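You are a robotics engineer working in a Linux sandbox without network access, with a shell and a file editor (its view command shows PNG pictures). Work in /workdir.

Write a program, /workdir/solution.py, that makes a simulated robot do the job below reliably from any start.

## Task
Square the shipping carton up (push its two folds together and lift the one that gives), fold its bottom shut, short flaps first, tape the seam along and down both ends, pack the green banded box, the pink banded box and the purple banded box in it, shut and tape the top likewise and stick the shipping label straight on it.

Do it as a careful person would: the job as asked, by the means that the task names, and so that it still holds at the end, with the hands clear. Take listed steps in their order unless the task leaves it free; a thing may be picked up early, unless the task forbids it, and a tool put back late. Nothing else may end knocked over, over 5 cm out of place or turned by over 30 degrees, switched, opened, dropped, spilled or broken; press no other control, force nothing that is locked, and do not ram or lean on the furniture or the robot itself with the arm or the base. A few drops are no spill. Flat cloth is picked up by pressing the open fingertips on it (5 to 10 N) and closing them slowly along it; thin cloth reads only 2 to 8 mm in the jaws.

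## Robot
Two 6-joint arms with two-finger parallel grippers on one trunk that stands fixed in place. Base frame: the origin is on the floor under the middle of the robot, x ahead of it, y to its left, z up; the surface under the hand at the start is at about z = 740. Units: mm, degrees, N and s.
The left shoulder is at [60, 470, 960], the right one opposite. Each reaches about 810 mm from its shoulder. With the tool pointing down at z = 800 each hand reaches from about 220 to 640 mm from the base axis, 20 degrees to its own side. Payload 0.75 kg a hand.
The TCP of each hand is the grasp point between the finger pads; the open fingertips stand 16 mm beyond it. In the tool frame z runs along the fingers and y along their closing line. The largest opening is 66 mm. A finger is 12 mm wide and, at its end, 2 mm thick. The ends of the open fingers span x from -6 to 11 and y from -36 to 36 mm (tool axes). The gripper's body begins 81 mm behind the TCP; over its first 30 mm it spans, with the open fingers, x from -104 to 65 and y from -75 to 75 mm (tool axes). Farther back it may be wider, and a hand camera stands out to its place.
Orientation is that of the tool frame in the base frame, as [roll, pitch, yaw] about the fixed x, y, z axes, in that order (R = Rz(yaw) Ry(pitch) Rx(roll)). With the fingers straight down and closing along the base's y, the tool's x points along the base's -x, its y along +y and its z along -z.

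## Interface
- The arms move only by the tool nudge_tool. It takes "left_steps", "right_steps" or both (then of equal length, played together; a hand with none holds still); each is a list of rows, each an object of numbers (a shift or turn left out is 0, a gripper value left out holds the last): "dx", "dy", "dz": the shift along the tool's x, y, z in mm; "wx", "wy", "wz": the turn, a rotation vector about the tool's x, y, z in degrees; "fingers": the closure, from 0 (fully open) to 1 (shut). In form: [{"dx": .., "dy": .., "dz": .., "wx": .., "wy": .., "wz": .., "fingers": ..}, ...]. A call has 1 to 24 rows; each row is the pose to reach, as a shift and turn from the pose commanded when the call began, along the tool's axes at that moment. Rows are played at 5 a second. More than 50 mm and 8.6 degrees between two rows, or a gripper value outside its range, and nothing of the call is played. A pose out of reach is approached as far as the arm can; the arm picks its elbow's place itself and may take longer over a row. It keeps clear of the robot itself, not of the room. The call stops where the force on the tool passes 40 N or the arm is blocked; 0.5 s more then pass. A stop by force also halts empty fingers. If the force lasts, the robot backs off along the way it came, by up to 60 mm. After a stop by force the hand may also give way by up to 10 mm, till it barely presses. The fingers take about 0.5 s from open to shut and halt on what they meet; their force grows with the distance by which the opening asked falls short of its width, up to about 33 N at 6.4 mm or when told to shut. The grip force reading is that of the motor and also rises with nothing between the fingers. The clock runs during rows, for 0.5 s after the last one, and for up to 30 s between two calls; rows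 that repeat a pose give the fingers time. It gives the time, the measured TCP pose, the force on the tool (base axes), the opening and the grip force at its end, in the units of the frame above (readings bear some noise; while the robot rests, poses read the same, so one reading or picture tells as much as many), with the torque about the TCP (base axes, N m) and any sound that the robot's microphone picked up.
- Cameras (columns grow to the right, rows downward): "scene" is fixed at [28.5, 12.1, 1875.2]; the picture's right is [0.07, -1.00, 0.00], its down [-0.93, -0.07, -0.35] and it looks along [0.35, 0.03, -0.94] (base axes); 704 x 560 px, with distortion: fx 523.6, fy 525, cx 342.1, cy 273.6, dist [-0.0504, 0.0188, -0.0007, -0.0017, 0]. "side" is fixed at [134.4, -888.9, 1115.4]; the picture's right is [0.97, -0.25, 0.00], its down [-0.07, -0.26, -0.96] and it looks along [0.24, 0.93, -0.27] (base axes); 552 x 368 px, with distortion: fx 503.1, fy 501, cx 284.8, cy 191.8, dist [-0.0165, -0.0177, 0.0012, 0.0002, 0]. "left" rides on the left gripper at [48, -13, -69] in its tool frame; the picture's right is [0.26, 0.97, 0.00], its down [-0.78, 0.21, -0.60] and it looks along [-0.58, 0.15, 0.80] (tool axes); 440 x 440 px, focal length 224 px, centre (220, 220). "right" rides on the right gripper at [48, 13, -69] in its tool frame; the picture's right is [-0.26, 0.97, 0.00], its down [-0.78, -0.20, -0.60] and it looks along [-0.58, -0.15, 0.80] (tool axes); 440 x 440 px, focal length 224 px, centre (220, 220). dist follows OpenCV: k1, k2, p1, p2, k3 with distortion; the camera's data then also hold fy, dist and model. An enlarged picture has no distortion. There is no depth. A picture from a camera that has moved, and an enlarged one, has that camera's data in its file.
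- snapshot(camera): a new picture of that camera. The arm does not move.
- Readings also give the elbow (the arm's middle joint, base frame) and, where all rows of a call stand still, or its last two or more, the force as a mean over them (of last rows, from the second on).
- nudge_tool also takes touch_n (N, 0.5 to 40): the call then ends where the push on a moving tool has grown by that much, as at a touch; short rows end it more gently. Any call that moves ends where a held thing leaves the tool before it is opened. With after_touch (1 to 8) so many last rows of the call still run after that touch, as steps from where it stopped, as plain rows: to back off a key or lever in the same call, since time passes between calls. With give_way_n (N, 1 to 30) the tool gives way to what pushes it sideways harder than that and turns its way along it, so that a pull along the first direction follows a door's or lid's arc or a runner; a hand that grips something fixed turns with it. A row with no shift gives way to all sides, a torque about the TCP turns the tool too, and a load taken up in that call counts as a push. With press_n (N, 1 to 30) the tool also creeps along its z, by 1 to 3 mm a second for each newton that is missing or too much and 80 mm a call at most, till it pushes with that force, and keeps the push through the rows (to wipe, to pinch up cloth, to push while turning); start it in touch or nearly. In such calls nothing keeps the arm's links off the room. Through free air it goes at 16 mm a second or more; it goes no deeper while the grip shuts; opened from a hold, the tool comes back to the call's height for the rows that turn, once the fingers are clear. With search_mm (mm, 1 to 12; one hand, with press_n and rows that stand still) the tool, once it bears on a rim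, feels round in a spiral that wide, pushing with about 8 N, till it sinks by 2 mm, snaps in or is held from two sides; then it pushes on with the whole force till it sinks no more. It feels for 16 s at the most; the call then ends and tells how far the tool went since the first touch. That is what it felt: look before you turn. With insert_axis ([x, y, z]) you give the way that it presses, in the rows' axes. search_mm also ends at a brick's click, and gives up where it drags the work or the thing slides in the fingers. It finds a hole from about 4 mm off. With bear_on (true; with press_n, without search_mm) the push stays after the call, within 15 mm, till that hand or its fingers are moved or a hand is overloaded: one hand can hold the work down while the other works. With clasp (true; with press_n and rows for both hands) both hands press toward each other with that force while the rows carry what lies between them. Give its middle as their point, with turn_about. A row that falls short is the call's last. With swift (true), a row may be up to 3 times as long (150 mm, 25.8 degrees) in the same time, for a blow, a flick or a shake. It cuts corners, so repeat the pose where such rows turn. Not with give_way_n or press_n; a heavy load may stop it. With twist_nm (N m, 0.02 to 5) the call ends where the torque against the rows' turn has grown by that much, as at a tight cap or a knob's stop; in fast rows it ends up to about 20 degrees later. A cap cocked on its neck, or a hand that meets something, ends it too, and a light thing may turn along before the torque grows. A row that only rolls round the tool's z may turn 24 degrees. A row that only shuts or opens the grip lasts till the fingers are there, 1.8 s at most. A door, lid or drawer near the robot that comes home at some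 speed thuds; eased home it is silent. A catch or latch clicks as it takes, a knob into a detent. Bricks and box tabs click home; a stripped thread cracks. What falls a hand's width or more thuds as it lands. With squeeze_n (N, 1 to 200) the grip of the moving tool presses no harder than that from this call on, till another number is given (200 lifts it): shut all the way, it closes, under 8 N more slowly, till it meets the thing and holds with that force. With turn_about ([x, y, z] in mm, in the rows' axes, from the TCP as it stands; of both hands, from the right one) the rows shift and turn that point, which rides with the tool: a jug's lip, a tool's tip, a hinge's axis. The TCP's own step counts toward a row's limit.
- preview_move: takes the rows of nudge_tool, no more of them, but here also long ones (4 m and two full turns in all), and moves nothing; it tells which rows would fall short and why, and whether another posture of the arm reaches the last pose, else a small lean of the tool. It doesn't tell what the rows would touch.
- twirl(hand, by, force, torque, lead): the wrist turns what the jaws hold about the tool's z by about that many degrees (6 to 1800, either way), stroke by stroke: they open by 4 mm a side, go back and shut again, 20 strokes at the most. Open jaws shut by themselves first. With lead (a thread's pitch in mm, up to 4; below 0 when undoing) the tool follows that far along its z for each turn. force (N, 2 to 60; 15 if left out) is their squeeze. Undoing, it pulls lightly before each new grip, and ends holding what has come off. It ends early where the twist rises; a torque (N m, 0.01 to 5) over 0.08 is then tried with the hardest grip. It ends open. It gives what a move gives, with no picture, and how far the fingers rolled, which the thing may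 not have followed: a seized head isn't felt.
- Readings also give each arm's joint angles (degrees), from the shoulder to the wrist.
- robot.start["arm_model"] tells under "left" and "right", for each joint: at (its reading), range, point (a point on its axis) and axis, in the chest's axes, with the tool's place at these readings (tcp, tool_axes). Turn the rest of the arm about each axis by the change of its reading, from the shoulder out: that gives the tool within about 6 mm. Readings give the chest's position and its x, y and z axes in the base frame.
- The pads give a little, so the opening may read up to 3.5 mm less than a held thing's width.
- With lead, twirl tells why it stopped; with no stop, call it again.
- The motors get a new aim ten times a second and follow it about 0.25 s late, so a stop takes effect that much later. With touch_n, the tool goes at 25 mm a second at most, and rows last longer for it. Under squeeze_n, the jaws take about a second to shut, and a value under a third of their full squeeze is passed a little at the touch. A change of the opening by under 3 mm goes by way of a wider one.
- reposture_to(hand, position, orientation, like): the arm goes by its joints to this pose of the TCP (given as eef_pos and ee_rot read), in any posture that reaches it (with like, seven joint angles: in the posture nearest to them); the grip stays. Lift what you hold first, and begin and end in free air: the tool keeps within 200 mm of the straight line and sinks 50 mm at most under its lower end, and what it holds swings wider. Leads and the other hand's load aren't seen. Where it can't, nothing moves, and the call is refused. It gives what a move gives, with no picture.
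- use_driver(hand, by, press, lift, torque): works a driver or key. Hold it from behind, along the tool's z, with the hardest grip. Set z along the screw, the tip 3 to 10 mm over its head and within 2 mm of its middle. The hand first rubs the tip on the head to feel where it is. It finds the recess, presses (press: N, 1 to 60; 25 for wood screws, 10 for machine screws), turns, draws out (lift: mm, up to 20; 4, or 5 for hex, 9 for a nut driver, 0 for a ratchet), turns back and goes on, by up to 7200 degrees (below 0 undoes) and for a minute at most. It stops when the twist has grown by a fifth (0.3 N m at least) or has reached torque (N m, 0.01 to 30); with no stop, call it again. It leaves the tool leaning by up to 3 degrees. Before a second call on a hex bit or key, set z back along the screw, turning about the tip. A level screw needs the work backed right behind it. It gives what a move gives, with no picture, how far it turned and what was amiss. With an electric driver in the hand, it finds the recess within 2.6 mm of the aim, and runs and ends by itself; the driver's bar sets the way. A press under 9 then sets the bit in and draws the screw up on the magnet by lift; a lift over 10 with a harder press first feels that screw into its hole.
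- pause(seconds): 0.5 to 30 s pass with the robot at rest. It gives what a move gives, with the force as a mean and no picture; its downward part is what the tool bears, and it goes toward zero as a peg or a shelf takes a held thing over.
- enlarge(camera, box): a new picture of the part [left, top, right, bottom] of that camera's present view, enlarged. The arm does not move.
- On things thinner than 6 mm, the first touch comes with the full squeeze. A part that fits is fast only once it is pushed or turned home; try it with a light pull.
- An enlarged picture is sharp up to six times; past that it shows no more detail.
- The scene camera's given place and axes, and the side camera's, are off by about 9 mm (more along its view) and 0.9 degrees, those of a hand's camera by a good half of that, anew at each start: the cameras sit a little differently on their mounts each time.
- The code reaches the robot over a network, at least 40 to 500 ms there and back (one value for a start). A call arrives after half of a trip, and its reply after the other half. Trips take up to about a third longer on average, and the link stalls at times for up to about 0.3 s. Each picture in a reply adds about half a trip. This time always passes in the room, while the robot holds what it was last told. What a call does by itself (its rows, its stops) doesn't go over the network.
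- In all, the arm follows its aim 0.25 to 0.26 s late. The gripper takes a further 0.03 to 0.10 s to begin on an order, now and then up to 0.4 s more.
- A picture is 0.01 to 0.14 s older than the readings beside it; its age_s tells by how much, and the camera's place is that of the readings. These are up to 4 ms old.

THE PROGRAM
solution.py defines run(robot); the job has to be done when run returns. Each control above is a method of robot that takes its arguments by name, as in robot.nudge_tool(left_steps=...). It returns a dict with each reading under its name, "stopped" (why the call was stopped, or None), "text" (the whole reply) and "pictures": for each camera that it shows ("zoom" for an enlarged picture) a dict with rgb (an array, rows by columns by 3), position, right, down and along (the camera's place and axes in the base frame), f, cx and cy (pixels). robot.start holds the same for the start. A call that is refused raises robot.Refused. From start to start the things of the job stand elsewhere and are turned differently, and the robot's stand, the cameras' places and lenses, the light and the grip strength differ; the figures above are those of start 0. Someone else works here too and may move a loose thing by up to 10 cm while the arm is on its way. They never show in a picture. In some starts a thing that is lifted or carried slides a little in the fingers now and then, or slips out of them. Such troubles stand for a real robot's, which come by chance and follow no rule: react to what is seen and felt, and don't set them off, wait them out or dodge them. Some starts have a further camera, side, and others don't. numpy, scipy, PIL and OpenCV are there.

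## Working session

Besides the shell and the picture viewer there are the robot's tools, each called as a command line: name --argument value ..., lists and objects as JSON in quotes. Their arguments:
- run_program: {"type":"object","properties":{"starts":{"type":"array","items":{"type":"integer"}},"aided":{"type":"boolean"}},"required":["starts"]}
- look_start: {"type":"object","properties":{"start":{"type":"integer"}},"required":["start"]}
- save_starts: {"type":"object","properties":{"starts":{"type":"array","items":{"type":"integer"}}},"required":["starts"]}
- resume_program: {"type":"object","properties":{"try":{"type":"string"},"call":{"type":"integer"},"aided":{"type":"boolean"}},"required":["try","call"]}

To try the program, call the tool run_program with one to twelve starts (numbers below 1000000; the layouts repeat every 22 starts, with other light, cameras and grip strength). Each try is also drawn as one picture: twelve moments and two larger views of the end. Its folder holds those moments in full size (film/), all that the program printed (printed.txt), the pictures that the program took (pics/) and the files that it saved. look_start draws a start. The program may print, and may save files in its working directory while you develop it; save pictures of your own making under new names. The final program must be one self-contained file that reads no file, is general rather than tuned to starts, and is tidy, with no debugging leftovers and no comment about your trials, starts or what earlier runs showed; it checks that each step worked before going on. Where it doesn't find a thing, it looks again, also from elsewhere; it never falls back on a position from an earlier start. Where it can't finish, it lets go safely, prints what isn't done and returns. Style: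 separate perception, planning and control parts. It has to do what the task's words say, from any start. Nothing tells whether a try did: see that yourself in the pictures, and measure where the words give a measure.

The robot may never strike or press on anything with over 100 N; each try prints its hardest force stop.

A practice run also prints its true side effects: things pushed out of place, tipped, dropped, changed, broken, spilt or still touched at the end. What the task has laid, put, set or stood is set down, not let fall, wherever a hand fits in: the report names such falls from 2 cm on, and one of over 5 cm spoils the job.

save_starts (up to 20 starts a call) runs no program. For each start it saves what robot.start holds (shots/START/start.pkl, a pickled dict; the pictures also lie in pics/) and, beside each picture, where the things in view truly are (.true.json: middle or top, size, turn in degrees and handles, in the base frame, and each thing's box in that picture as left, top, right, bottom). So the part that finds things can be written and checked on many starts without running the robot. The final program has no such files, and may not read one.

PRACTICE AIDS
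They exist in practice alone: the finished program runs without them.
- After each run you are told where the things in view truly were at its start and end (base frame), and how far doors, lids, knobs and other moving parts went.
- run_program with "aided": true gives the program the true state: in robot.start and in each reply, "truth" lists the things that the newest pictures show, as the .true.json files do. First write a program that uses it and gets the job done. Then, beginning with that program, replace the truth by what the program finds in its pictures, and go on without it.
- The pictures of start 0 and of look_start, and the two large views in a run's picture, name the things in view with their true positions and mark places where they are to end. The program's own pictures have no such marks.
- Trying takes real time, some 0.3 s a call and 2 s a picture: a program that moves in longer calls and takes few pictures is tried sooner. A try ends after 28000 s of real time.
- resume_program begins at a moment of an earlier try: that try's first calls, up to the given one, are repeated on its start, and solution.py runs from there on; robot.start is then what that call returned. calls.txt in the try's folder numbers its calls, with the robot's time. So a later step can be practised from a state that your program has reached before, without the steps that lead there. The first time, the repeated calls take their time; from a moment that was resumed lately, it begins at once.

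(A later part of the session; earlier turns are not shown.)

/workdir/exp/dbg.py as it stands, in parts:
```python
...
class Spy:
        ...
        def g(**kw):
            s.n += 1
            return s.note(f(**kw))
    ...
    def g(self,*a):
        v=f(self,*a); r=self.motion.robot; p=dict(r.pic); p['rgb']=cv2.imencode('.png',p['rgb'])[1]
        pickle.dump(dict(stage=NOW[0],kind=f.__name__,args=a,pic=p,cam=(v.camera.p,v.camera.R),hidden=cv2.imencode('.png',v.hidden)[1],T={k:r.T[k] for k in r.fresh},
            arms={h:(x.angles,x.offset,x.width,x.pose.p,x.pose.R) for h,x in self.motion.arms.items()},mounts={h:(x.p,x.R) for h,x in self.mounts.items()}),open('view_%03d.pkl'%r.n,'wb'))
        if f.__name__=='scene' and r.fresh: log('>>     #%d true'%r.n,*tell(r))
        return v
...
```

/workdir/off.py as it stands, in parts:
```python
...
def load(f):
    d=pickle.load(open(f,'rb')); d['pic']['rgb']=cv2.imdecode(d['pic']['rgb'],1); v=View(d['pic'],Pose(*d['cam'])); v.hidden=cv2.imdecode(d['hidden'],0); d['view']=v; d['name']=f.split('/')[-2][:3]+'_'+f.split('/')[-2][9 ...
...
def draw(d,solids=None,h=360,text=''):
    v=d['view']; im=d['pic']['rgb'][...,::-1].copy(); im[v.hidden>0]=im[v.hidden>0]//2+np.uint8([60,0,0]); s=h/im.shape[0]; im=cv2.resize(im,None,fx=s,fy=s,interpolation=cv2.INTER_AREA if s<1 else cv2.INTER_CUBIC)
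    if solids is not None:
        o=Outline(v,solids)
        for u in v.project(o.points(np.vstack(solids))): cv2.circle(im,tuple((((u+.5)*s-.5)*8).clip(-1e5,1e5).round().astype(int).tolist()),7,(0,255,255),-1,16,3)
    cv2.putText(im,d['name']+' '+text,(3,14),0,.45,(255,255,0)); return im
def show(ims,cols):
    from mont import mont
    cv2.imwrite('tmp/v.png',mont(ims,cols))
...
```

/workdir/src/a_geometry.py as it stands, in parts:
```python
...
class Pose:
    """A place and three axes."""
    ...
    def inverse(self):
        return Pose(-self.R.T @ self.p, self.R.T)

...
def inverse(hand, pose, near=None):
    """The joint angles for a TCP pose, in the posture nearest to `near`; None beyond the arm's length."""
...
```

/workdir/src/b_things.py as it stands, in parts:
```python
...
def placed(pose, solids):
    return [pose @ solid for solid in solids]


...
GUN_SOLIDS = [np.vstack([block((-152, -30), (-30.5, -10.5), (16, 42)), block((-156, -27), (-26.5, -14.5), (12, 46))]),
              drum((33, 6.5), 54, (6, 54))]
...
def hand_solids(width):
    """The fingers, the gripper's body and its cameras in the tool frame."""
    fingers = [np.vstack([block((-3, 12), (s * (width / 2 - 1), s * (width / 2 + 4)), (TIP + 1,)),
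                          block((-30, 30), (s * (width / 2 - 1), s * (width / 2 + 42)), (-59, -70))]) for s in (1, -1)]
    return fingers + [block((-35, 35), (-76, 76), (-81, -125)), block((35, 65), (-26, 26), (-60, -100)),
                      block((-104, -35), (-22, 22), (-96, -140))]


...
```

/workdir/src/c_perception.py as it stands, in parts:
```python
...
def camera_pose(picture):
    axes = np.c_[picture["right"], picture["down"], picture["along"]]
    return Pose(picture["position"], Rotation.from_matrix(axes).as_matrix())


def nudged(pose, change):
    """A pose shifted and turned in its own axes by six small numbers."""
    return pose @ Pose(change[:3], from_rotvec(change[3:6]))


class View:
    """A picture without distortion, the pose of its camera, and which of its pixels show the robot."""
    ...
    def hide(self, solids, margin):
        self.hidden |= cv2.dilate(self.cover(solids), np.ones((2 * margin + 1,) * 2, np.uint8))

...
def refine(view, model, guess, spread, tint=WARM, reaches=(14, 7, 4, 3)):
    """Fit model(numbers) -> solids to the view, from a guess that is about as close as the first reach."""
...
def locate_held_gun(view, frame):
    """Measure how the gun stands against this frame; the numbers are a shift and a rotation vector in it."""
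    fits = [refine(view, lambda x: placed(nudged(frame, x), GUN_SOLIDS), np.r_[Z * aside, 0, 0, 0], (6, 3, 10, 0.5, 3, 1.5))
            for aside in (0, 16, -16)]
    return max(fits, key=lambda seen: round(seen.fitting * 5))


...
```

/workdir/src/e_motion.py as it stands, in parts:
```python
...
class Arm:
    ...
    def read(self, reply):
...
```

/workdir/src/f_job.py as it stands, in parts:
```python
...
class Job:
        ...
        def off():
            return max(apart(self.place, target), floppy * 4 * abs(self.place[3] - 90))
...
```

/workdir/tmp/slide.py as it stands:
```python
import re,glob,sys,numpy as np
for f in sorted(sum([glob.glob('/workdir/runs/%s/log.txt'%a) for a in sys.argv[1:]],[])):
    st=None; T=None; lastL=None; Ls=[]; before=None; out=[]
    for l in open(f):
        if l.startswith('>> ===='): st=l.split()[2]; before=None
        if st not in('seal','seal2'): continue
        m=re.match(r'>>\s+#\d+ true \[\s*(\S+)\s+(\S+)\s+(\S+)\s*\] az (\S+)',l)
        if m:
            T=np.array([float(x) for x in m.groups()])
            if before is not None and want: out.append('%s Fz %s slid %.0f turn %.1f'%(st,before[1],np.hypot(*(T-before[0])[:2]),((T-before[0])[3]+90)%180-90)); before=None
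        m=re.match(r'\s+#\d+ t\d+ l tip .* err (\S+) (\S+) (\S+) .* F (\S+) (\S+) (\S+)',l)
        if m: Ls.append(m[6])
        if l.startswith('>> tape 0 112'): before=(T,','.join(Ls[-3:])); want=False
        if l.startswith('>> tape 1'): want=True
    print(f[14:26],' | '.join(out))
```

```bash
cd /workdir; cat src/b_things.py; cat src/c_perception.py
```

```text
# ---------------------------------------------------------------------------
# The things of the job, each as a list of convex solids (arrays of corners)
# ---------------------------------------------------------------------------
CARD = 3.5                      # thickness of the carton's board
HALF_LENGTH, HALF_WIDTH = 120.0, 82.5       # inside the walls
SHORT_HINGE, LONG_HINGE, FLAP = 60.7, 64.5, 84.0
LID = LONG_HINGE + CARD / 2     # from the carton's middle to a shut end's outer face
FLAT_SHEAR = 2.0
OPEN, SHORTS_IN, SPRUNG, SHUT = (0, 0), (90, 0), (90, 53), (90, 90)     # folds of an end's short and long flaps
BOARDS = TABLE + 6.0            # the boards on which goods and tools stand
BOX = vec(146.0, 56.0, 108.0)
BAND = 29.0                     # half the width of a box's band
LABEL = vec(114.0, 76.0)
PINCH = 20 - LABEL[0] / 2       # where along the label, from its middle, the fingertips hold it
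FEEDER_TOP = 821.0
ROLLER, NOSE = vec(137, -54, 30.5), vec(147, -54, 0)      # of the tape gun, as it lies on its board
ROLLER_RADIUS = 13.0
TITLES = {"green": "green banded box", "pink": "pink banded box", "purple": "purple banded box",
          "gun": "tape gun", "label": "label"}


def block(xs, ys, zs):
    return np.array([(x, y, z) for x in xs for y in ys for z in zs], float)


def drum(centre, radius, zs):
    return np.array([(centre[0] + radius * cos(a), centre[1] + radius * sin(a), z)
                     for a in range(0, 360, 12) for z in zs])


def level(x, y, z, azimuth):
    return Pose((x, y, z), rot_z(azimuth))


@lru_cache(maxsize=64)
def carton_solids(shear=90.0, upper=(0, 0), lower=(0, 0)):
    """Walls and flaps about the carton's middle, x along the long walls and z through the open ends.

    `shear` is the angle between the walls; `upper` and `lower` tell how far the (short, long) flaps are folded in.
    """
    side = vec(-cos(shear), sin(shear), 0) * HALF_WIDTH
    corners = [X * HALF_LENGTH - side, X * HALF_LENGTH + side, side - X * HALF_LENGTH, -side - X * HALF_LENGTH]
    solids = []
    for k in range(4):
        a, b = corners[k], corners[(k + 1) % 4]
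        half, hinge = np.linalg.norm(b - a) / 2, (SHORT_HINGE, LONG_HINGE)[k % 2]
        wall = level(*(a + b) / 2, heading(b - a) - 90)
        solids.append(wall @ block((0, CARD), (-half - CARD / 2, half + CARD / 2), (-hinge, hinge)))
        for end, folds in ((1, upper), (-1, lower)):
            flap = wall @ Pose((CARD / 2, 0, end * hinge), rot_y(-end * folds[k % 2]))
            solids.append(flap @ block((-CARD / 2, CARD / 2), (1.5 - half, half - 1.5), (0, end * FLAP)))
    return solids


def placed(pose, solids):
    return [pose @ solid for solid in solids]


class Carton:
    """A state of the carton: the folds of its upper and lower flaps, and how far its top is rolled from the robot.

    Its place on the table is given by four numbers: x, y, azimuth and shear.
    """

    def __init__(self, upper, lower, roll=0.0):
        self.upper, self.lower, self.roll = upper, lower, roll

    def solids(self, shear):
        return np.array(carton_solids(shear, self.upper, self.lower)) @ rot_x(self.roll).T

    def pose(self, place):
        """The level frame at the carton's middle."""
        return level(place[0], place[1], TABLE - self.solids(place[3])[..., 2].min(), place[2])

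    def model(self, place):
        return self.pose(place) @ self.solids(place[3])


SLEEVE = Carton(OPEN, OPEN, 90)         # as it is delivered
GUN_SOLIDS = [np.vstack([block((-152, -30), (-30.5, -10.5), (16, 42)), block((-156, -27), (-26.5, -14.5), (12, 46))]),
              drum((33, 6.5), 54, (6, 54))]
BOX_TOP = [block((-half, half), (-BOX[1] / 2, BOX[1] / 2), (BOX[2],)) for half in (BOX[0] / 2, BAND)]
LABEL_FACE = [block((-LABEL[0] / 2, LABEL[0] / 2), (-LABEL[1] / 2, LABEL[1] / 2), (0,))]


def hand_solids(width):
    """The fingers, the gripper's body and its cameras in the tool frame."""
    fingers = [np.vstack([block((-3, 12), (s * (width / 2 - 1), s * (width / 2 + 4)), (TIP + 1,)),
                          block((-30, 30), (s * (width / 2 - 1), s * (width / 2 + 42)), (-59, -70))]) for s in (1, -1)]
    return fingers + [block((-35, 35), (-76, 76), (-81, -125)), block((35, 65), (-26, 26), (-60, -100)),
                      block((-104, -35), (-22, 22), (-96, -140))]


class Obstacle:
    """A level block, for keeping clear of it."""

    def __init__(self, pose, xs, ys, top):
        self.pose, self.low, self.high = pose, vec(xs[0], ys[0], -np.inf), vec(xs[1], ys[1], top - pose.p[2])

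    def distance(self, points):
        local = (points - self.pose.p) @ self.pose.R
        beyond = np.maximum(self.low - local, local - self.high)
        return (np.linalg.norm(np.maximum(beyond, 0), axis=-1) + np.minimum(beyond.max(axis=-1), 0)).min(axis=-1)


ROBOT_PLATE = Obstacle(Pose(), (-500, 190), (-700, 700), 833)


def obstacles(things):
    """What stands round the carton's working space, from the (x, y, azimuth) of the boxes, the gun and the label."""
    frames = {name: level(x, y, 0, azimuth) for name, (x, y, azimuth) in things.items()}
    gun, label, boxes = frames.pop("gun"), frames.pop("label"), frames.values()
    return ([Obstacle(box, (-73, 73), (-28, 28), BOARDS + BOX[2]) for box in boxes]
            + [Obstacle(box, (-95, 95), (-50, 50), BOARDS) for box in boxes]
            + [Obstacle(gun @ level(33, 6.5, 0, turn), (-54, 54), (-22, 22), 804) for turn in (0, 45, 90, 135)]
            + [Obstacle(gun, (-156, -27), (-32, -9), 792), Obstacle(label, (-160, 190), (-75, 209), BOARDS),
               ROBOT_PLATE])


# ---------------------------------------------------------------------------
# Perception: fitting the outlines of the things to pictures
# ---------------------------------------------------------------------------
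def camera_pose(picture):
    axes = np.c_[picture["right"], picture["down"], picture["along"]]
    return Pose(picture["position"], Rotation.from_matrix(axes).as_matrix())


def nudged(pose, change):
    """A pose shifted and turned in its own axes by six small numbers."""
    return pose @ Pose(change[:3], from_rotvec(change[3:6]))


class View:
    """A picture without distortion, the pose of its camera, and which of its pixels show the robot."""

    def __init__(self, picture, camera):
        self.camera, self.focal, self.centre = camera, picture["f"], vec(picture["cx"], picture["cy"]) - 0.5
        self.logs = np.log(cv2.GaussianBlur(picture["rgb"].astype(np.float32), (0, 0), 0.8) + 10)
        self.hidden = np.zeros(self.logs.shape[:2], np.uint8)

    def depth(self, points):
        return np.maximum((points - self.camera.p) @ self.camera.R[:, 2], 10.0)

    def project(self, points):
        across = (points - self.camera.p) @ self.camera.R[:, :2]
        return self.centre + self.focal * across / self.depth(points)[..., None]

    def cover(self, solids):
        """The pixels that these solids take up."""
        mask = np.zeros_like(self.hidden)
        for solid in solids:
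            hull = cv2.convexHull(np.clip(self.project(solid) * 8, -1e5, 1e5).round().astype(np.int32))
            cv2.fillConvexPoly(mask, hull, 1, shift=3)
        return mask

    def hide(self, solids, margin):
        self.hidden |= cv2.dilate(self.cover(solids), np.ones((2 * margin + 1,) * 2, np.uint8))

    def tint(self, mix):
        """The picture as a mix of the logarithms of red, green and blue, or as all three; NaN where hidden."""
        return np.where(self.hidden[..., None], np.float32(np.nan), self.logs) @ np.float32(mix)


def contrast(inner, outer, colours):
    """The step down from a thing to its background in one tint, or the size of the step in all colours."""
    return np.linalg.norm(inner - outer, axis=-1) if colours else inner - outer


def sample(image, pixels):
    """The values at these pixels (an array with two or three axes), NaN outside the image."""
    places = np.clip(pixels, -1e4, 1e4).astype(np.float32).reshape(len(pixels), -1, 2)
    values = cv2.remap(image, places, None, cv2.INTER_LINEAR, borderValue=(np.nan,) * 4)
    return values.reshape(pixels.shape[:-1] + image.shape[2:])


BLEED = 0.5                     # pixels by which a bright thing seems larger than it is
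WARM, BLUE = (1, -0.5, -0.5), (0, 0, 1)      # tints in which a thing stands out from what is round it
ANY_COLOUR = np.eye(3)


class Outline:
    """Points along the silhouette of some solids in a view, and the edges that the picture shows near them."""

    def __init__(self, view, solids, spacing=6.0):
        self.view = view
        corners, ends, shares, start = np.vstack(solids), [], [], 0
        pixels = view.project(corners)
        for solid in solids:
            hull = start + cv2.convexHull(np.float32(pixels[start:start + len(solid)]), returnPoints=False)[:, 0]
            start += len(solid)
            for a, b in zip(hull, np.roll(hull, -1)):
                count = int(np.linalg.norm(corners[a] - corners[b]) / spacing + 0.3)
                ends += [(a, b)] * count
                shares += list((np.arange(count) + 0.5) / max(count, 1))
        self.ends, self.shares = np.array(ends), np.array(shares)[:, None]
        along = pixels[self.ends[:, 1]] - pixels[self.ends[:, 0]]
        self.normals = along[:, ::-1] * (1, -1) / (np.linalg.norm(along, axis=1, keepdims=True) + 1e-9)
        beside = view.project(self.points(corners))[:, None] + self.normals[:, None] * vec(2, 4)[:, None]
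        if np.linalg.matrix_rank(corners - corners[0], 0.1) > 2:        # a flat pattern shows its inner edges too
            self.keep(~(sample(np.float32(view.cover(solids)), beside) > 0.1).any(axis=1))
        self.total = len(self.ends)
        self.found = None

    def keep(self, chosen):
        self.ends, self.shares, self.normals = self.ends[chosen], self.shares[chosen], self.normals[chosen]

    def points(self, corners):
        return corners[self.ends[:, 0]] * (1 - self.shares) + corners[self.ends[:, 1]] * self.shares

    def seek(self, corners, image, reach):
        """Look `reach` mm to both sides of each point for the step down from the thing to its background."""
        points = self.points(corners)
        pixels, scale = self.view.project(points), self.view.focal / self.view.depth(points)
        offsets = np.linspace(-1, 1, 61) * np.maximum(reach * scale, 2.0)[:, None]
        half = np.maximum(1.3, offsets[:, 1:2] - offsets[:, :1])
        inner, outer = (sample(image, pixels[:, None] + self.normals[:, None] * (offsets + s)[..., None])
                        for s in (-half, half))
        steps = contrast(inner, outer, image.ndim == 3)
        visible = np.isfinite(steps[:, 30])
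        steps = np.nan_to_num(steps) * (1 - 0.25 * (reach > 5) * abs(np.linspace(-1, 1, 61)))
        best, rows = steps.argmax(axis=1), np.arange(len(points))
        self.visible = visible.sum()
        good = (visible | (reach > 5)) & (steps[rows, best] > 0.1) & (best > 0) & (best < 60)
        self.found = (pixels + self.normals * (offsets[rows, best][:, None] - BLEED * (image.ndim == 2)))[good]
        self.scale = scale[good]
        self.keep(good)
        return self

    def misfit(self, corners):
        """How far (mm) the points lie outside the edges that were found."""
        return ((self.view.project(self.points(corners)) - self.found) * self.normals).sum(axis=1) / self.scale


def robust_fit(misfit, guess, prior, spread, tolerance):
    """The numbers near `prior` that make most of the misfits smaller than the tolerance."""
    def cost(x):
        errors = misfit(x)
        return np.r_[errors / np.sqrt(1 + (errors / tolerance) ** 2) / 3.0, (x - prior) / spread]
    return least_squares(cost, guess, max_nfev=8).x


class Sighting:
    """A fitted thing: its numbers, the share of its outline that was in sight and the share of that which fits."""

    def __init__(self, numbers, in_sight, fitting):
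        self.numbers, self.in_sight, self.fitting = numbers, in_sight, fitting

    def sure(self, in_sight=0.45, fitting=0.55):
        return self.in_sight >= in_sight and self.fitting >= fitting


def refine(view, model, guess, spread, tint=WARM, reaches=(14, 7, 4, 3)):
    """Fit model(numbers) -> solids to the view, from a guess that is about as close as the first reach."""
    image, numbers = view.tint(tint), np.array(guess, float)
    for reach in reaches:
        solids = model(numbers)
        outline = Outline(view, solids).seek(np.vstack(solids), image, reach)
        if len(outline.ends) < 8:
            return Sighting(numbers, 0.0, 0.0)
        numbers = robust_fit(lambda x: outline.misfit(np.vstack(model(x))), numbers, guess, spread, reach / 3)
    close = np.abs(outline.misfit(np.vstack(model(numbers)))) < 2.0
    return Sighting(numbers, outline.visible / outline.total, close.sum() / outline.visible)


def search(view, model, guess, shift, turn, tint=WARM, step=7.0, turn_step=4.0):
    """The best of the model's places (its numbers begin with x, y and azimuth) on a grid round a guess."""
    image = cv2.GaussianBlur(view.tint(tint), (0, 0), 1.0)
    offsets = np.arange(-(shift // step), shift // step + 1) * step
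    grid = block(offsets, offsets, (0,))
    best = (-np.inf, None)
    for angle in np.arange(-(turn // turn_step), turn // turn_step + 1) * turn_step:
        numbers = np.array(guess, float)
        numbers[2] += angle
        solids = model(numbers)
        outline = Outline(view, solids, 12.0)
        points = outline.points(np.vstack(solids))
        pixels = view.project(points + grid[:, None])
        across = outline.normals * (0.8 * step * view.focal / view.depth(points))[:, None]
        steps = contrast(sample(image, pixels - across), sample(image, pixels + across), image.ndim == 3)
        scores = np.nan_to_num(np.tanh(steps / 0.4), nan=0.2).mean(axis=1)
        if scores.max() > best[0]:
            numbers[:2] += grid[scores.argmax(), :2]
            best = (scores.max(), numbers)
    return best[1]


def locate(view, model, guess, spread, shift, turn, tint=WARM):
    """Find a thing that lies within `shift` mm and `turn` degrees of a guess."""
    return refine(view, model, search(view, model, guess, shift, turn, tint), spread, tint)


def flat_carton(numbers):
    return SLEEVE.model((*numbers, FLAT_SHEAR))


def locate_flat(view, guess, shift, turn):
    """Find the flat carton with a camera that is not calibrated yet: a fourth number tells how much nearer it seems."""
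    toward = unit(view.camera.p - vec(*guess[:2], TABLE))
    return locate(view, lambda x: flat_carton(x[:3]) + toward * x[3], (*guess[:3], 0), (30, 30, 5, 20), shift, turn)


def confirm_carton(view, carton, place):
    """Fit the carton, of which much may be hidden, near a place that was measured just before."""
    return locate(view, carton.model, place, (20, 20, 8, 0.3), 21, 4)


def locate_carton(view, carton, guess, shift, turn):
    """Find the carton; while none of its flaps is folded its shear may be far from the guess too."""
    shears = [guess[3]]
    if carton.upper == carton.lower == OPEN and guess[3] > 20:
        shears += [guess[3] + change for change in (-9, -18, 9, 18)]
    if carton is SLEEVE and shift > 50:
        shears += [FLAT_SHEAR, 20, 35, 50, 65]
    best = None
    for shear in shears:
        seen = locate(view, carton.model, (*guess[:3], shear), (20, 20, 8, 8), shift, turn)
        if best is None or seen.fitting > best.fitting:
            best = seen
        if best.fitting > 0.93:
            break
    return best


def standing_on(height, solids):
    """The model of a thing that stands level; its numbers are x, y, azimuth and, if given, how much higher it seems."""
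    return lambda numbers: placed(level(numbers[0], numbers[1], height + sum(numbers[3:]), numbers[2]), solids)


gun_model, box_model = standing_on(BOARDS, GUN_SOLIDS), standing_on(BOARDS, BOX_TOP)
label_model = standing_on(FEEDER_TOP, LABEL_FACE)


def slid(grip, numbers):
    """A grip (the TCP in a thing's frame) after the thing has slid along x and z and turned between the pads."""
    return Pose(grip.p + numbers[:3], rot_x(numbers[4]) @ rot_y(numbers[3]) @ grip.R)


def locate_held_box(view, tool, grip):
    """Measure how the box sits in the fingers; the numbers are those of `slid`."""
    def model(numbers):
        return placed(tool @ slid(grip, numbers).inverse(), BOX_TOP)
    guesses = ((0, 0, 0, 0, 0), (0, 0, 6, 6, 0), (0, 0, 6, -6, 0), (0, 0, 10, 14, 0))
    fits = [refine(view, model, guess, (4, 2, 8, 10, 4), ANY_COLOUR, (6, 4, 2, 1.5)) for guess in guesses]
    return max(fits, key=lambda seen: round(seen.fitting * 12))


def locate_held_gun(view, frame):
    """Measure how the gun stands against this frame; the numbers are a shift and a rotation vector in it."""
    fits = [refine(view, lambda x: placed(nudged(frame, x), GUN_SOLIDS), np.r_[Z * aside, 0, 0, 0], (6, 3, 10, 0.5, 3, 1.5))
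            for aside in (0, 16, -16)]
    return max(fits, key=lambda seen: round(seen.fitting * 5))


def locate_packed_box(view, frame):
    """Find the band of a box that should stand at this frame."""
    guess = vec(*frame.p[:2], heading(frame.R[:, 0]))
    return locate(view, standing_on(frame.p[2], BOX_TOP), guess, (10, 10, 3), 21, 4, ANY_COLOUR)


def tape_tones(view, track, stations):
    """By how much the hue on a track (the x axis of a frame) differs from the card's beside it; NaN where unseen."""
    logs, patch = view.tint(ANY_COLOUR), block(range(-4, 5, 2), (-2, 0, 2), (0,))

    def hues(y):
        seen = sample(logs, view.project(track @ (block(stations, (y,), (0,))[:, None] + patch))).mean(axis=1)
        return seen - seen.mean(axis=1, keepdims=True)
    steps = [hues(side * 14) - hues(side * 34) for side in (1, -1)]
    log('>> tones', (np.linalg.norm(np.mean(steps, axis=0), axis=1) * 1000).round())
    return np.linalg.norm(np.mean(steps, axis=0), axis=1)


def bare_on_lid(view, pose):
    """Whether a stretch of the seam is seen to lack tape."""
    return (tape_tones(view, pose.shifted(Z * LID), range(-110, 111, 20)) < 0.027).any()


def bare_on_end(view, pose, side):
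    """Whether the tape is seen not to run unbroken down this end."""
    return (tape_tones(view, pose @ Pose(X * side * (HALF_LENGTH + CARD), rot_y(-90)), (18, 36, 55)) < 0.07).any()


def locate_held_label(view, frame):
    """Measure how the label hangs from the fingers, against the frame in which it should lie between them.

    The numbers tell how far it is off along and across, how far it is turned, and how far its free end droops.
    """
    def model(numbers):
        label = frame @ Pose(X * PINCH) @ level(*numbers[:2], 0, numbers[2]) @ Pose(X * -PINCH)
        bend, sides = -LABEL[0] / 6, (-LABEL[1] / 2, LABEL[1] / 2)
        return [label @ block((-LABEL[0] / 2, bend), sides, (0,)),
                label @ Pose(X * bend, rot_y(numbers[3])) @ block((0, LABEL[0] / 2 - bend), sides, (0,))]
    return locate(view, model, (0, 0, 0, 15), (10, 10, 10, 4), 0, 24, BLUE)


# How a band's logarithms of red, green and blue differ from those of the brown beside it
BAND_TONES = {"green": vec(-0.78, -0.18, -0.15), "pink": vec(0.1, -0.05, 0.37), "purple": vec(-0.56, -0.59, 0.09)}


def unlikeness(logs, view, colour, place, grid=np.zeros((1, 3))):
    """How unlike the top of the box with this band the picture is at a place, for each shift of a grid."""
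    spots = block((-67, -35, -23, 0, 23, 35, 67), (-22, 22), (0,))
    seen = sample(logs, view.project(level(*place[:2], BOARDS + BOX[2], place[2]) @ spots + grid[:, None]))
    costs = []
    for vividness in (1.0, 1.6):                                        # cameras differ in it
        plain = seen - np.outer(np.abs(spots[:, 0]) < BAND, BAND_TONES[colour] * vividness)
        brown = np.nansum(plain, axis=1) / np.maximum(np.isfinite(plain).sum(axis=1), 1)
        errors = plain - brown[:, None]
        errors -= 0.7 * errors.mean(axis=2, keepdims=True)              # shadows count for little
        costs.append(np.nan_to_num(np.linalg.norm(errors, axis=2) / vividness, nan=0.15).mean(axis=1)
                     + np.maximum(0.4 - brown @ WARM, 0))
    return np.minimum(*costs)


def spot_box(view, colour, near, shift):
    """Search a wide stretch of a view for the box with this band."""
    offsets = np.arange(-shift, shift + 1, 5.0)
    grid, logs, angles = block(offsets, offsets, (0,)), view.tint(ANY_COLOUR), range(0, 180, 6)
    costs = np.array([unlikeness(logs, view, colour, (*near[:2], angle), grid) for angle in angles])
    turn, spot = np.unravel_index(costs.argmin(), costs.shape)
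    guess = vec(*near[:2] + grid[spot, :2], angles[turn])
    log('>>     unlike %s %.2f' % (colour, costs.min()))
    if costs.min() > 0.22 or min(BAND_TONES, key=lambda other: unlikeness(logs, view, other, guess)[0]) != colour:
        return Sighting(guess, 0.0, 0.0)
    return refine(view, box_model, guess, (10, 10, 5), ANY_COLOUR, (6, 4, 3))


def locate_box(view, colour, guess, shift, turn):
    """Measure a box from close by. Shadows and the band's edges can pass for its ends, so its colours decide."""
    first = locate(view, box_model, (*guess, 0), (10, 10, 3, 6), shift / 2, turn / 3, ANY_COLOUR).numbers
    fits = [refine(view, box_model, first + np.r_[rot_z(first[2]) @ X * along, 0], (10, 10, 3, 6), ANY_COLOUR, (7, 4, 3))
            for along in range(-44, 45, 11)]
    logs = view.tint(ANY_COLOUR)
    return max(fits, key=lambda seen: seen.fitting - 3 * unlikeness(logs, view, colour, seen.numbers)[0])


def locate_thing(view, name, guess, shift, turn):
    """Find the gun, the label or the box with a band of this colour within `shift` mm and `turn` degrees of a guess."""
    if name in BAND_TONES:
        seen = locate_box(view, name, guess, shift, turn) if shift < BOX[1] else spot_box(view, name, guess, shift)
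    else:
        model, tint = (gun_model, WARM) if name == "gun" else (label_model, BLUE)
        seen = locate(view, model, (*guess, 0), (20, 20, 5, 3), shift, turn, tint)
    return Sighting(seen.numbers[:3], seen.in_sight, seen.fitting)


class HandShot:
    """A hand camera's view, with the joint readings and the camera's stated mount."""

    def __init__(self, hand, view, angles, mount):
        self.hand, self.view, self.angles, self.mount = hand, view, angles, mount


def calibrate(scene, shots, carton):
    """How the arms and cameras differ from their stated build, from views of the flat carton, whose place is fitted too.

    Gives the carton's numbers, the scene camera's error, each hand's (base, joint offsets, mount error)
    and the share of the outlines that fits.
    """
    stated = scene.camera
    first = {"left": 9, "right": 27}
    prior = np.r_[carton, np.zeros(42)]
    arm_spread = [4.0] * 3 + [0.25] * 3 + [0.5] * 3 + [2.0] * 3 + [4.0] * 3 + [0.4] * 3
    spread = np.r_[30, 30, 3, 6, 6, 10, [0.6] * 3, arm_spread * 2]
    views = [scene] + [shot.view for shot in shots]
    images = [view.tint(WARM) for view in views]

    def errors(x):
        return {h: (nudged(Pose(SHOULDER[h]), x[k:k + 6]) @ Pose(-SHOULDER[h]), x[k + 6:k + 12], x[k + 12:k + 18])
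                for h, k in first.items()}

    def arrange(x):
        scene.camera, arms = nudged(stated, x[3:9]), errors(x)
        for shot in shots:
            base, offset, mount = arms[shot.hand]
            shot.view.camera = nudged(base @ forward(shot.hand, shot.angles + offset) @ shot.mount, mount)
        return flat_carton(x[:3])

    def misfit(x):
        corners = np.vstack(arrange(x))
        return np.concatenate([outline.misfit(corners) for outline in outlines])

    numbers = prior
    for reach in (50, 35, 20, 10, 5, 4):
        solids = arrange(numbers)
        outlines = [Outline(view, solids).seek(np.vstack(solids), image, reach) for view, image in zip(views, images)]
        numbers = robust_fit(misfit, numbers, prior, spread, reach / 2.5)
    fitting = (np.abs(misfit(numbers)) < 2.5).sum() / sum(outline.visible for outline in outlines)
    return numbers[:3], numbers[3:9], errors(numbers), fitting
```

```bash
cd /workdir && cat off.py mont.py; ls runs/035*/pics runs/047*/pics | grep right.png | head -20; ls runs/076_start101/*.pkl | head -50 | tr '\n' ' '
```

```text
# offline access to the views saved by runs
import glob,os,sys
os.chdir('/workdir')
exec(''.join(open(f).read() for f in sorted(glob.glob('/workdir/src/[a-y]_*.py')))+open('/workdir/exp/dbg.py').read())
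log=print
def load(f):
    d=pickle.load(open(f,'rb')); d['pic']['rgb']=cv2.imdecode(d['pic']['rgb'],1); v=View(d['pic'],Pose(*d['cam'])); v.hidden=cv2.imdecode(d['hidden'],0); d['view']=v; d['name']=f.split('/')[-2][:3]+'_'+f.split('/')[-2][9:]+'#'+f[-7:-4]; return d
def views(pat,stage=None,kind=None):
    D=[load(f) for f in sorted(glob.glob('runs/%s/view_*.pkl'%pat))]
    return [d for d in D if (not stage or d['stage'] in stage.split()) and (not kind or d['kind']==kind)]
def draw(d,solids=None,h=360,text=''):
    v=d['view']; im=d['pic']['rgb'][...,::-1].copy(); im[v.hidden>0]=im[v.hidden>0]//2+np.uint8([60,0,0]); s=h/im.shape[0]; im=cv2.resize(im,None,fx=s,fy=s,interpolation=cv2.INTER_AREA if s<1 else cv2.INTER_CUBIC)
    if solids is not None:
        o=Outline(v,solids)
        for u in v.project(o.points(np.vstack(solids))): cv2.circle(im,tuple((((u+.5)*s-.5)*8).clip(-1e5,1e5).round().astype(int).tolist()),7,(0,255,255),-1,16,3)
    cv2.putText(im,d['name']+' '+text,(3,14),0,.45,(255,255,0)); return im
def show(ims,cols):
    from mont import mont
    cv2.imwrite('tmp/v.png',mont(ims,cols))
def shots_of(pat):
    D=views(pat,'calibrate'); sc=[d for d in D if d['kind']=='scene'][-1]; H=[d for d in D if d['kind']=='hand']
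    return sc,H,[HandShot(d['args'][0],d['view'],d['arms'][d['args'][0]][0],Pose(*d['mounts'][d['args'][0]])) for d in H]
import sys,pickle,numpy as np,cv2
def mont(ims,cols):
    h=max(i.shape[0] for i in ims); w=max(i.shape[1] for i in ims)
    rows=(len(ims)+cols-1)//cols
    M=np.zeros((rows*h,cols*w,3),np.uint8)
    for k,i in enumerate(ims):
        M[k//cols*h:k//cols*h+i.shape[0],k%cols*w:k%cols*w+i.shape[1]]=i
    return M
if __name__=='__main__':
    for a in range(0,22,6):
        ims=[]
        for s in range(a,min(a+6,22)):
            im=pickle.load(open(f'shots/{s}/start.pkl','rb'))['pictures']['scene']['rgb'][:,:,::-1].copy()
            cv2.putText(im,str(s),(5,25),0,0.9,(0,255,255),2)
            ims.append(im[:440])
        cv2.imwrite(f'tmp/m{a}.png',mont(ims,3))
200_right.png
209_right.png
runs/076_start101/gun_160.pkl runs/076_start101/gun_168.pkl runs/076_start101/gun_178.pkl runs/076_start101/gun_186.pkl runs/076_start101/gun_191.pkl runs/076_start101/gun_196.pkl runs/076_start101/gun_204.pkl runs/076_start101/gun_215.pkl runs/076_start101/view_002.pkl runs/076_start101/view_004.pkl runs/076_start101/view_006.pkl runs/076_start101/view_008.pkl runs/076_start101/view_010.pkl runs/076_start101/view_013.pkl runs/076_start101/view_015.pkl runs/076_start101/view_017.pkl runs/076_start101/view_019.pkl runs/076_start101/view_022.pkl runs/076_start101/view_024.pkl runs/076_start101/view_026.pkl runs/076_start101/view_028.pkl runs/076_start101/view_030.pkl runs/076_start101/view_032.pkl runs/076_start101/view_034.pkl runs/076_start101/view_036.pkl runs/076_start101/view_038.pkl runs/076_start101/view_040.pkl runs/076_start101/view_041.pkl runs/076_start101/view_043.pkl runs/076_start101/view_045.pkl runs/076_start101/view_057.pkl runs/076_start101/view_059.pkl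 runs/076_start101/view_078.pkl runs/076_start101/view_084.pkl runs/076_start101/view_086.pkl runs/076_start101/view_088.pkl runs/076_start101/view_099.pkl runs/076_start101/view_100.pkl runs/076_start101/view_102.pkl runs/076_start101/view_109.pkl runs/076_start101/view_111.pkl runs/076_start101/view_121.pkl runs/076_start101/view_122.pkl runs/076_start101/view_124.pkl runs/076_start101/view_134.pkl runs/076_start101/view_136.pkl runs/076_start101/view_138.pkl runs/076_start101/view_146.pkl runs/076_start101/view_149.pkl runs/076_start101/view_160.pkl 
```

```bash
cd /workdir && ls runs/035*/pics/*right.png runs/047*/pics/*right.png; python3 - <<'EOF'
from PIL import Image
import glob
fs=sorted(glob.glob('runs/035*/pics/*right.png')+glob.glob('runs/047*/pics/*right.png'))
im=Image.new('RGB',(440*len(fs),440))
for i,f in enumerate(fs): im.paste(Image.open(f),(440*i,0))
im.save('tmp/v.png')
EOF
```

```text
runs/035_start14/pics/200_right.png
runs/035_start14/pics/209_right.pngls: cannot access 'runs/047*/pics/*right.png': No such file or directory
```

View /workdir/tmp/v.png

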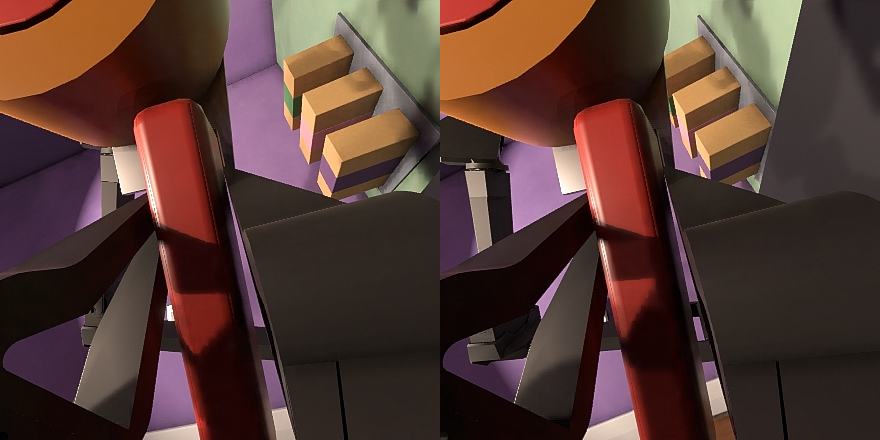

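```bash
cd /workdir && cat > tmp/g101.py <<'EOF'
exec(open('/workdir/off.py').read())
d0=load('runs/076_start101/view_160.pkl'); err=camera_pose(d0['pic']).inverse()@d0['view'].camera
def pic(n):
    j=json.load(open('runs/075_start101/pics/%d_zoom.json'%n)); j['rgb']=cv2.imread('runs/075_start101/pics/%d_zoom.png'%n)[...,::-1].copy()
    return j
def mk(n,ref):
    p=pic(n); v=View(p,camera_pose(p)@err); r=load('runs/076_start101/view_%03d.pkl'%ref)
    a=r['arms']['right']; v.hide(placed(Pose(a[3],a[4]),hand_solids(22)),4)
    return dict(pic=p,view=v,name=str(n))
ims=[]
for n,ref in ((189,160),(202,160),(215,160),(273,160),(435,160),(312,204),(323,204),(492,204)):
    d=mk(n,ref); g=pickle.load(open('runs/076_start101/gun_%03d.pkl'%ref,'rb')); G=Pose(g[1],g[2])
    s=locate_held_gun(d['view'],G)
    print(n,s.numbers,'%.2f %.2f'%(s.in_sight,s.fitting))
    fits=[refine(d['view'],lambda x:placed(nudged(G,x),GUN_SOLIDS),np.r_[a,0,z,0,r,0],(10,3,10,.5,5,1.5)) for a in (0,15,30) for z in (-16,0,16) for r in (-12,0,12)]
    b=max(fits,key=lambda s:s.fitting); print('    ',b.numbers,'%.2f %.2f'%(b.in_sight,b.fitting), sorted([round(f.fitting,2) for f in fits])[::-1][:12])
    ims.append(draw(d,placed(nudged(G,b.numbers),GUN_SOLIDS)))
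show(ims,4)
EOF
OMP_NUM_THREADS=1 python3 tmp/g101.py
```

```text
189 [  1.2   0.  -17.7  -0.    7.2  -0.3] 0.91 0.43
     [ 16.2  -0.  -21.1  -0.    8.2  -0.3] 0.90 0.75 [np.float64(0.75), np.float64(0.74), np.float64(0.72), np.float64(0.72), np.float64(0.7), np.float64(0.56), np.float64(0.47), np.float64(0.44), np.float64(0.22), np.float64(0.2), np.float64(0.16), np.float64(0.16)]
202 [-1.4  0.1  2.5 -0.  -0.1 -0. ] 0.76 0.09
     [ 11.   -0.3 -35.1  -0.   10.2  -0.1] 0.92 0.45 [np.float64(0.45), np.float64(0.36), np.float64(0.21), np.float64(0.16), np.float64(0.14), np.float64(0.14), np.float64(0.14), np.float64(0.12), np.float64(0.12), np.float64(0.11), np.float64(0.11), np.float64(0.11)]
215 [-1.2  0.  -2.1  0.  -0.3  0. ] 0.82 0.06
     [ 20.3  -0.1 -27.4   0.1  10.8  -0.1] 0.90 0.70 [np.float64(0.7), np.float64(0.67), np.float64(0.6), np.float64(0.51), np.float64(0.41), np.float64(0.38), np.float64(0.17), np.float64(0.16), np.float64(0.13), np.float64(0.12), np.float64(0.11), np.float64(0.11)]
273 [ -0.7   0.  -26.   -0.1  -3.4   0.1] 0.88 0.72
     [ -0.4   0.1 -25.6  -0.1  -3.9  -0.2] 0.88 0.75 [np.float64(0.75), np.float64(0.75), np.float64(0.47), np.float64(0.46), np.float64(0.38), np.float64(0.34), np.float64(0.28), np.float64(0.23), np.float64(0.22), np.float64(0.21), np.float64(0.2), np.float64(0.18)]
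435 [ -3.2  -0.2 -16.9   0.1  -6.    0.1] 0.85 0.71
     [ -3.5  -0.1 -16.9   0.1  -6.1  -0. ] 0.85 0.76 [np.float64(0.76), np.float64(0.74), np.float64(0.73), np.float64(0.71), np.float64(0.4), np.float64(0.4), np.float64(0.35), np.float64(0.33), np.float64(0.31), np.float64(0.27), np.float64(0.27), np.float64(0.24)]
312 [ 3.1 -0.2 26.5 -0.1  3.9  0.3] 0.75 0.78
     [ 2.9 -0.3 26.4 -0.1  4.2  0. ] 0.75 0.78 [np.float64(0.78), np.float64(0.78), np.float64(0.78), np.float64(0.35), np.float64(0.34), np.float64(0.32), np.float64(0.31), np.float64(0.27), np.float64(0.2), np.float64(0.19), np.float64(0.18), np.float64(0.17)]
323 [ 2.4  0.1 22.4 -0.1  2.2  0.1] 0.77 0.63
     [ 2.5 -0.  22.4 -0.   2.2  0. ] 0.77 0.64 [np.float64(0.64), np.float64(0.64), np.float64(0.63), np.float64(0.63), np.float64(0.6), np.float64(0.59), np.float64(0.31), np.float64(0.28), np.float64(0.23), np.float64(0.23), np.float64(0.18), np.float64(0.18)]
492 [ 7.3  0.3 17.6 -0.1  4.5  0.2] 0.77 0.48
     [21.3 -0.  18.4 -0.   3.8 -0.1] 0.80 0.64 [np.float64(0.64), np.float64(0.63), np.float64(0.62), np.float64(0.62), np.float64(0.52), np.float64(0.42), np.float64(0.35), np.float64(0.32), np.float64(0.3), np.float64(0.29), np.float64(0.25), np.float64(0.24)]
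```

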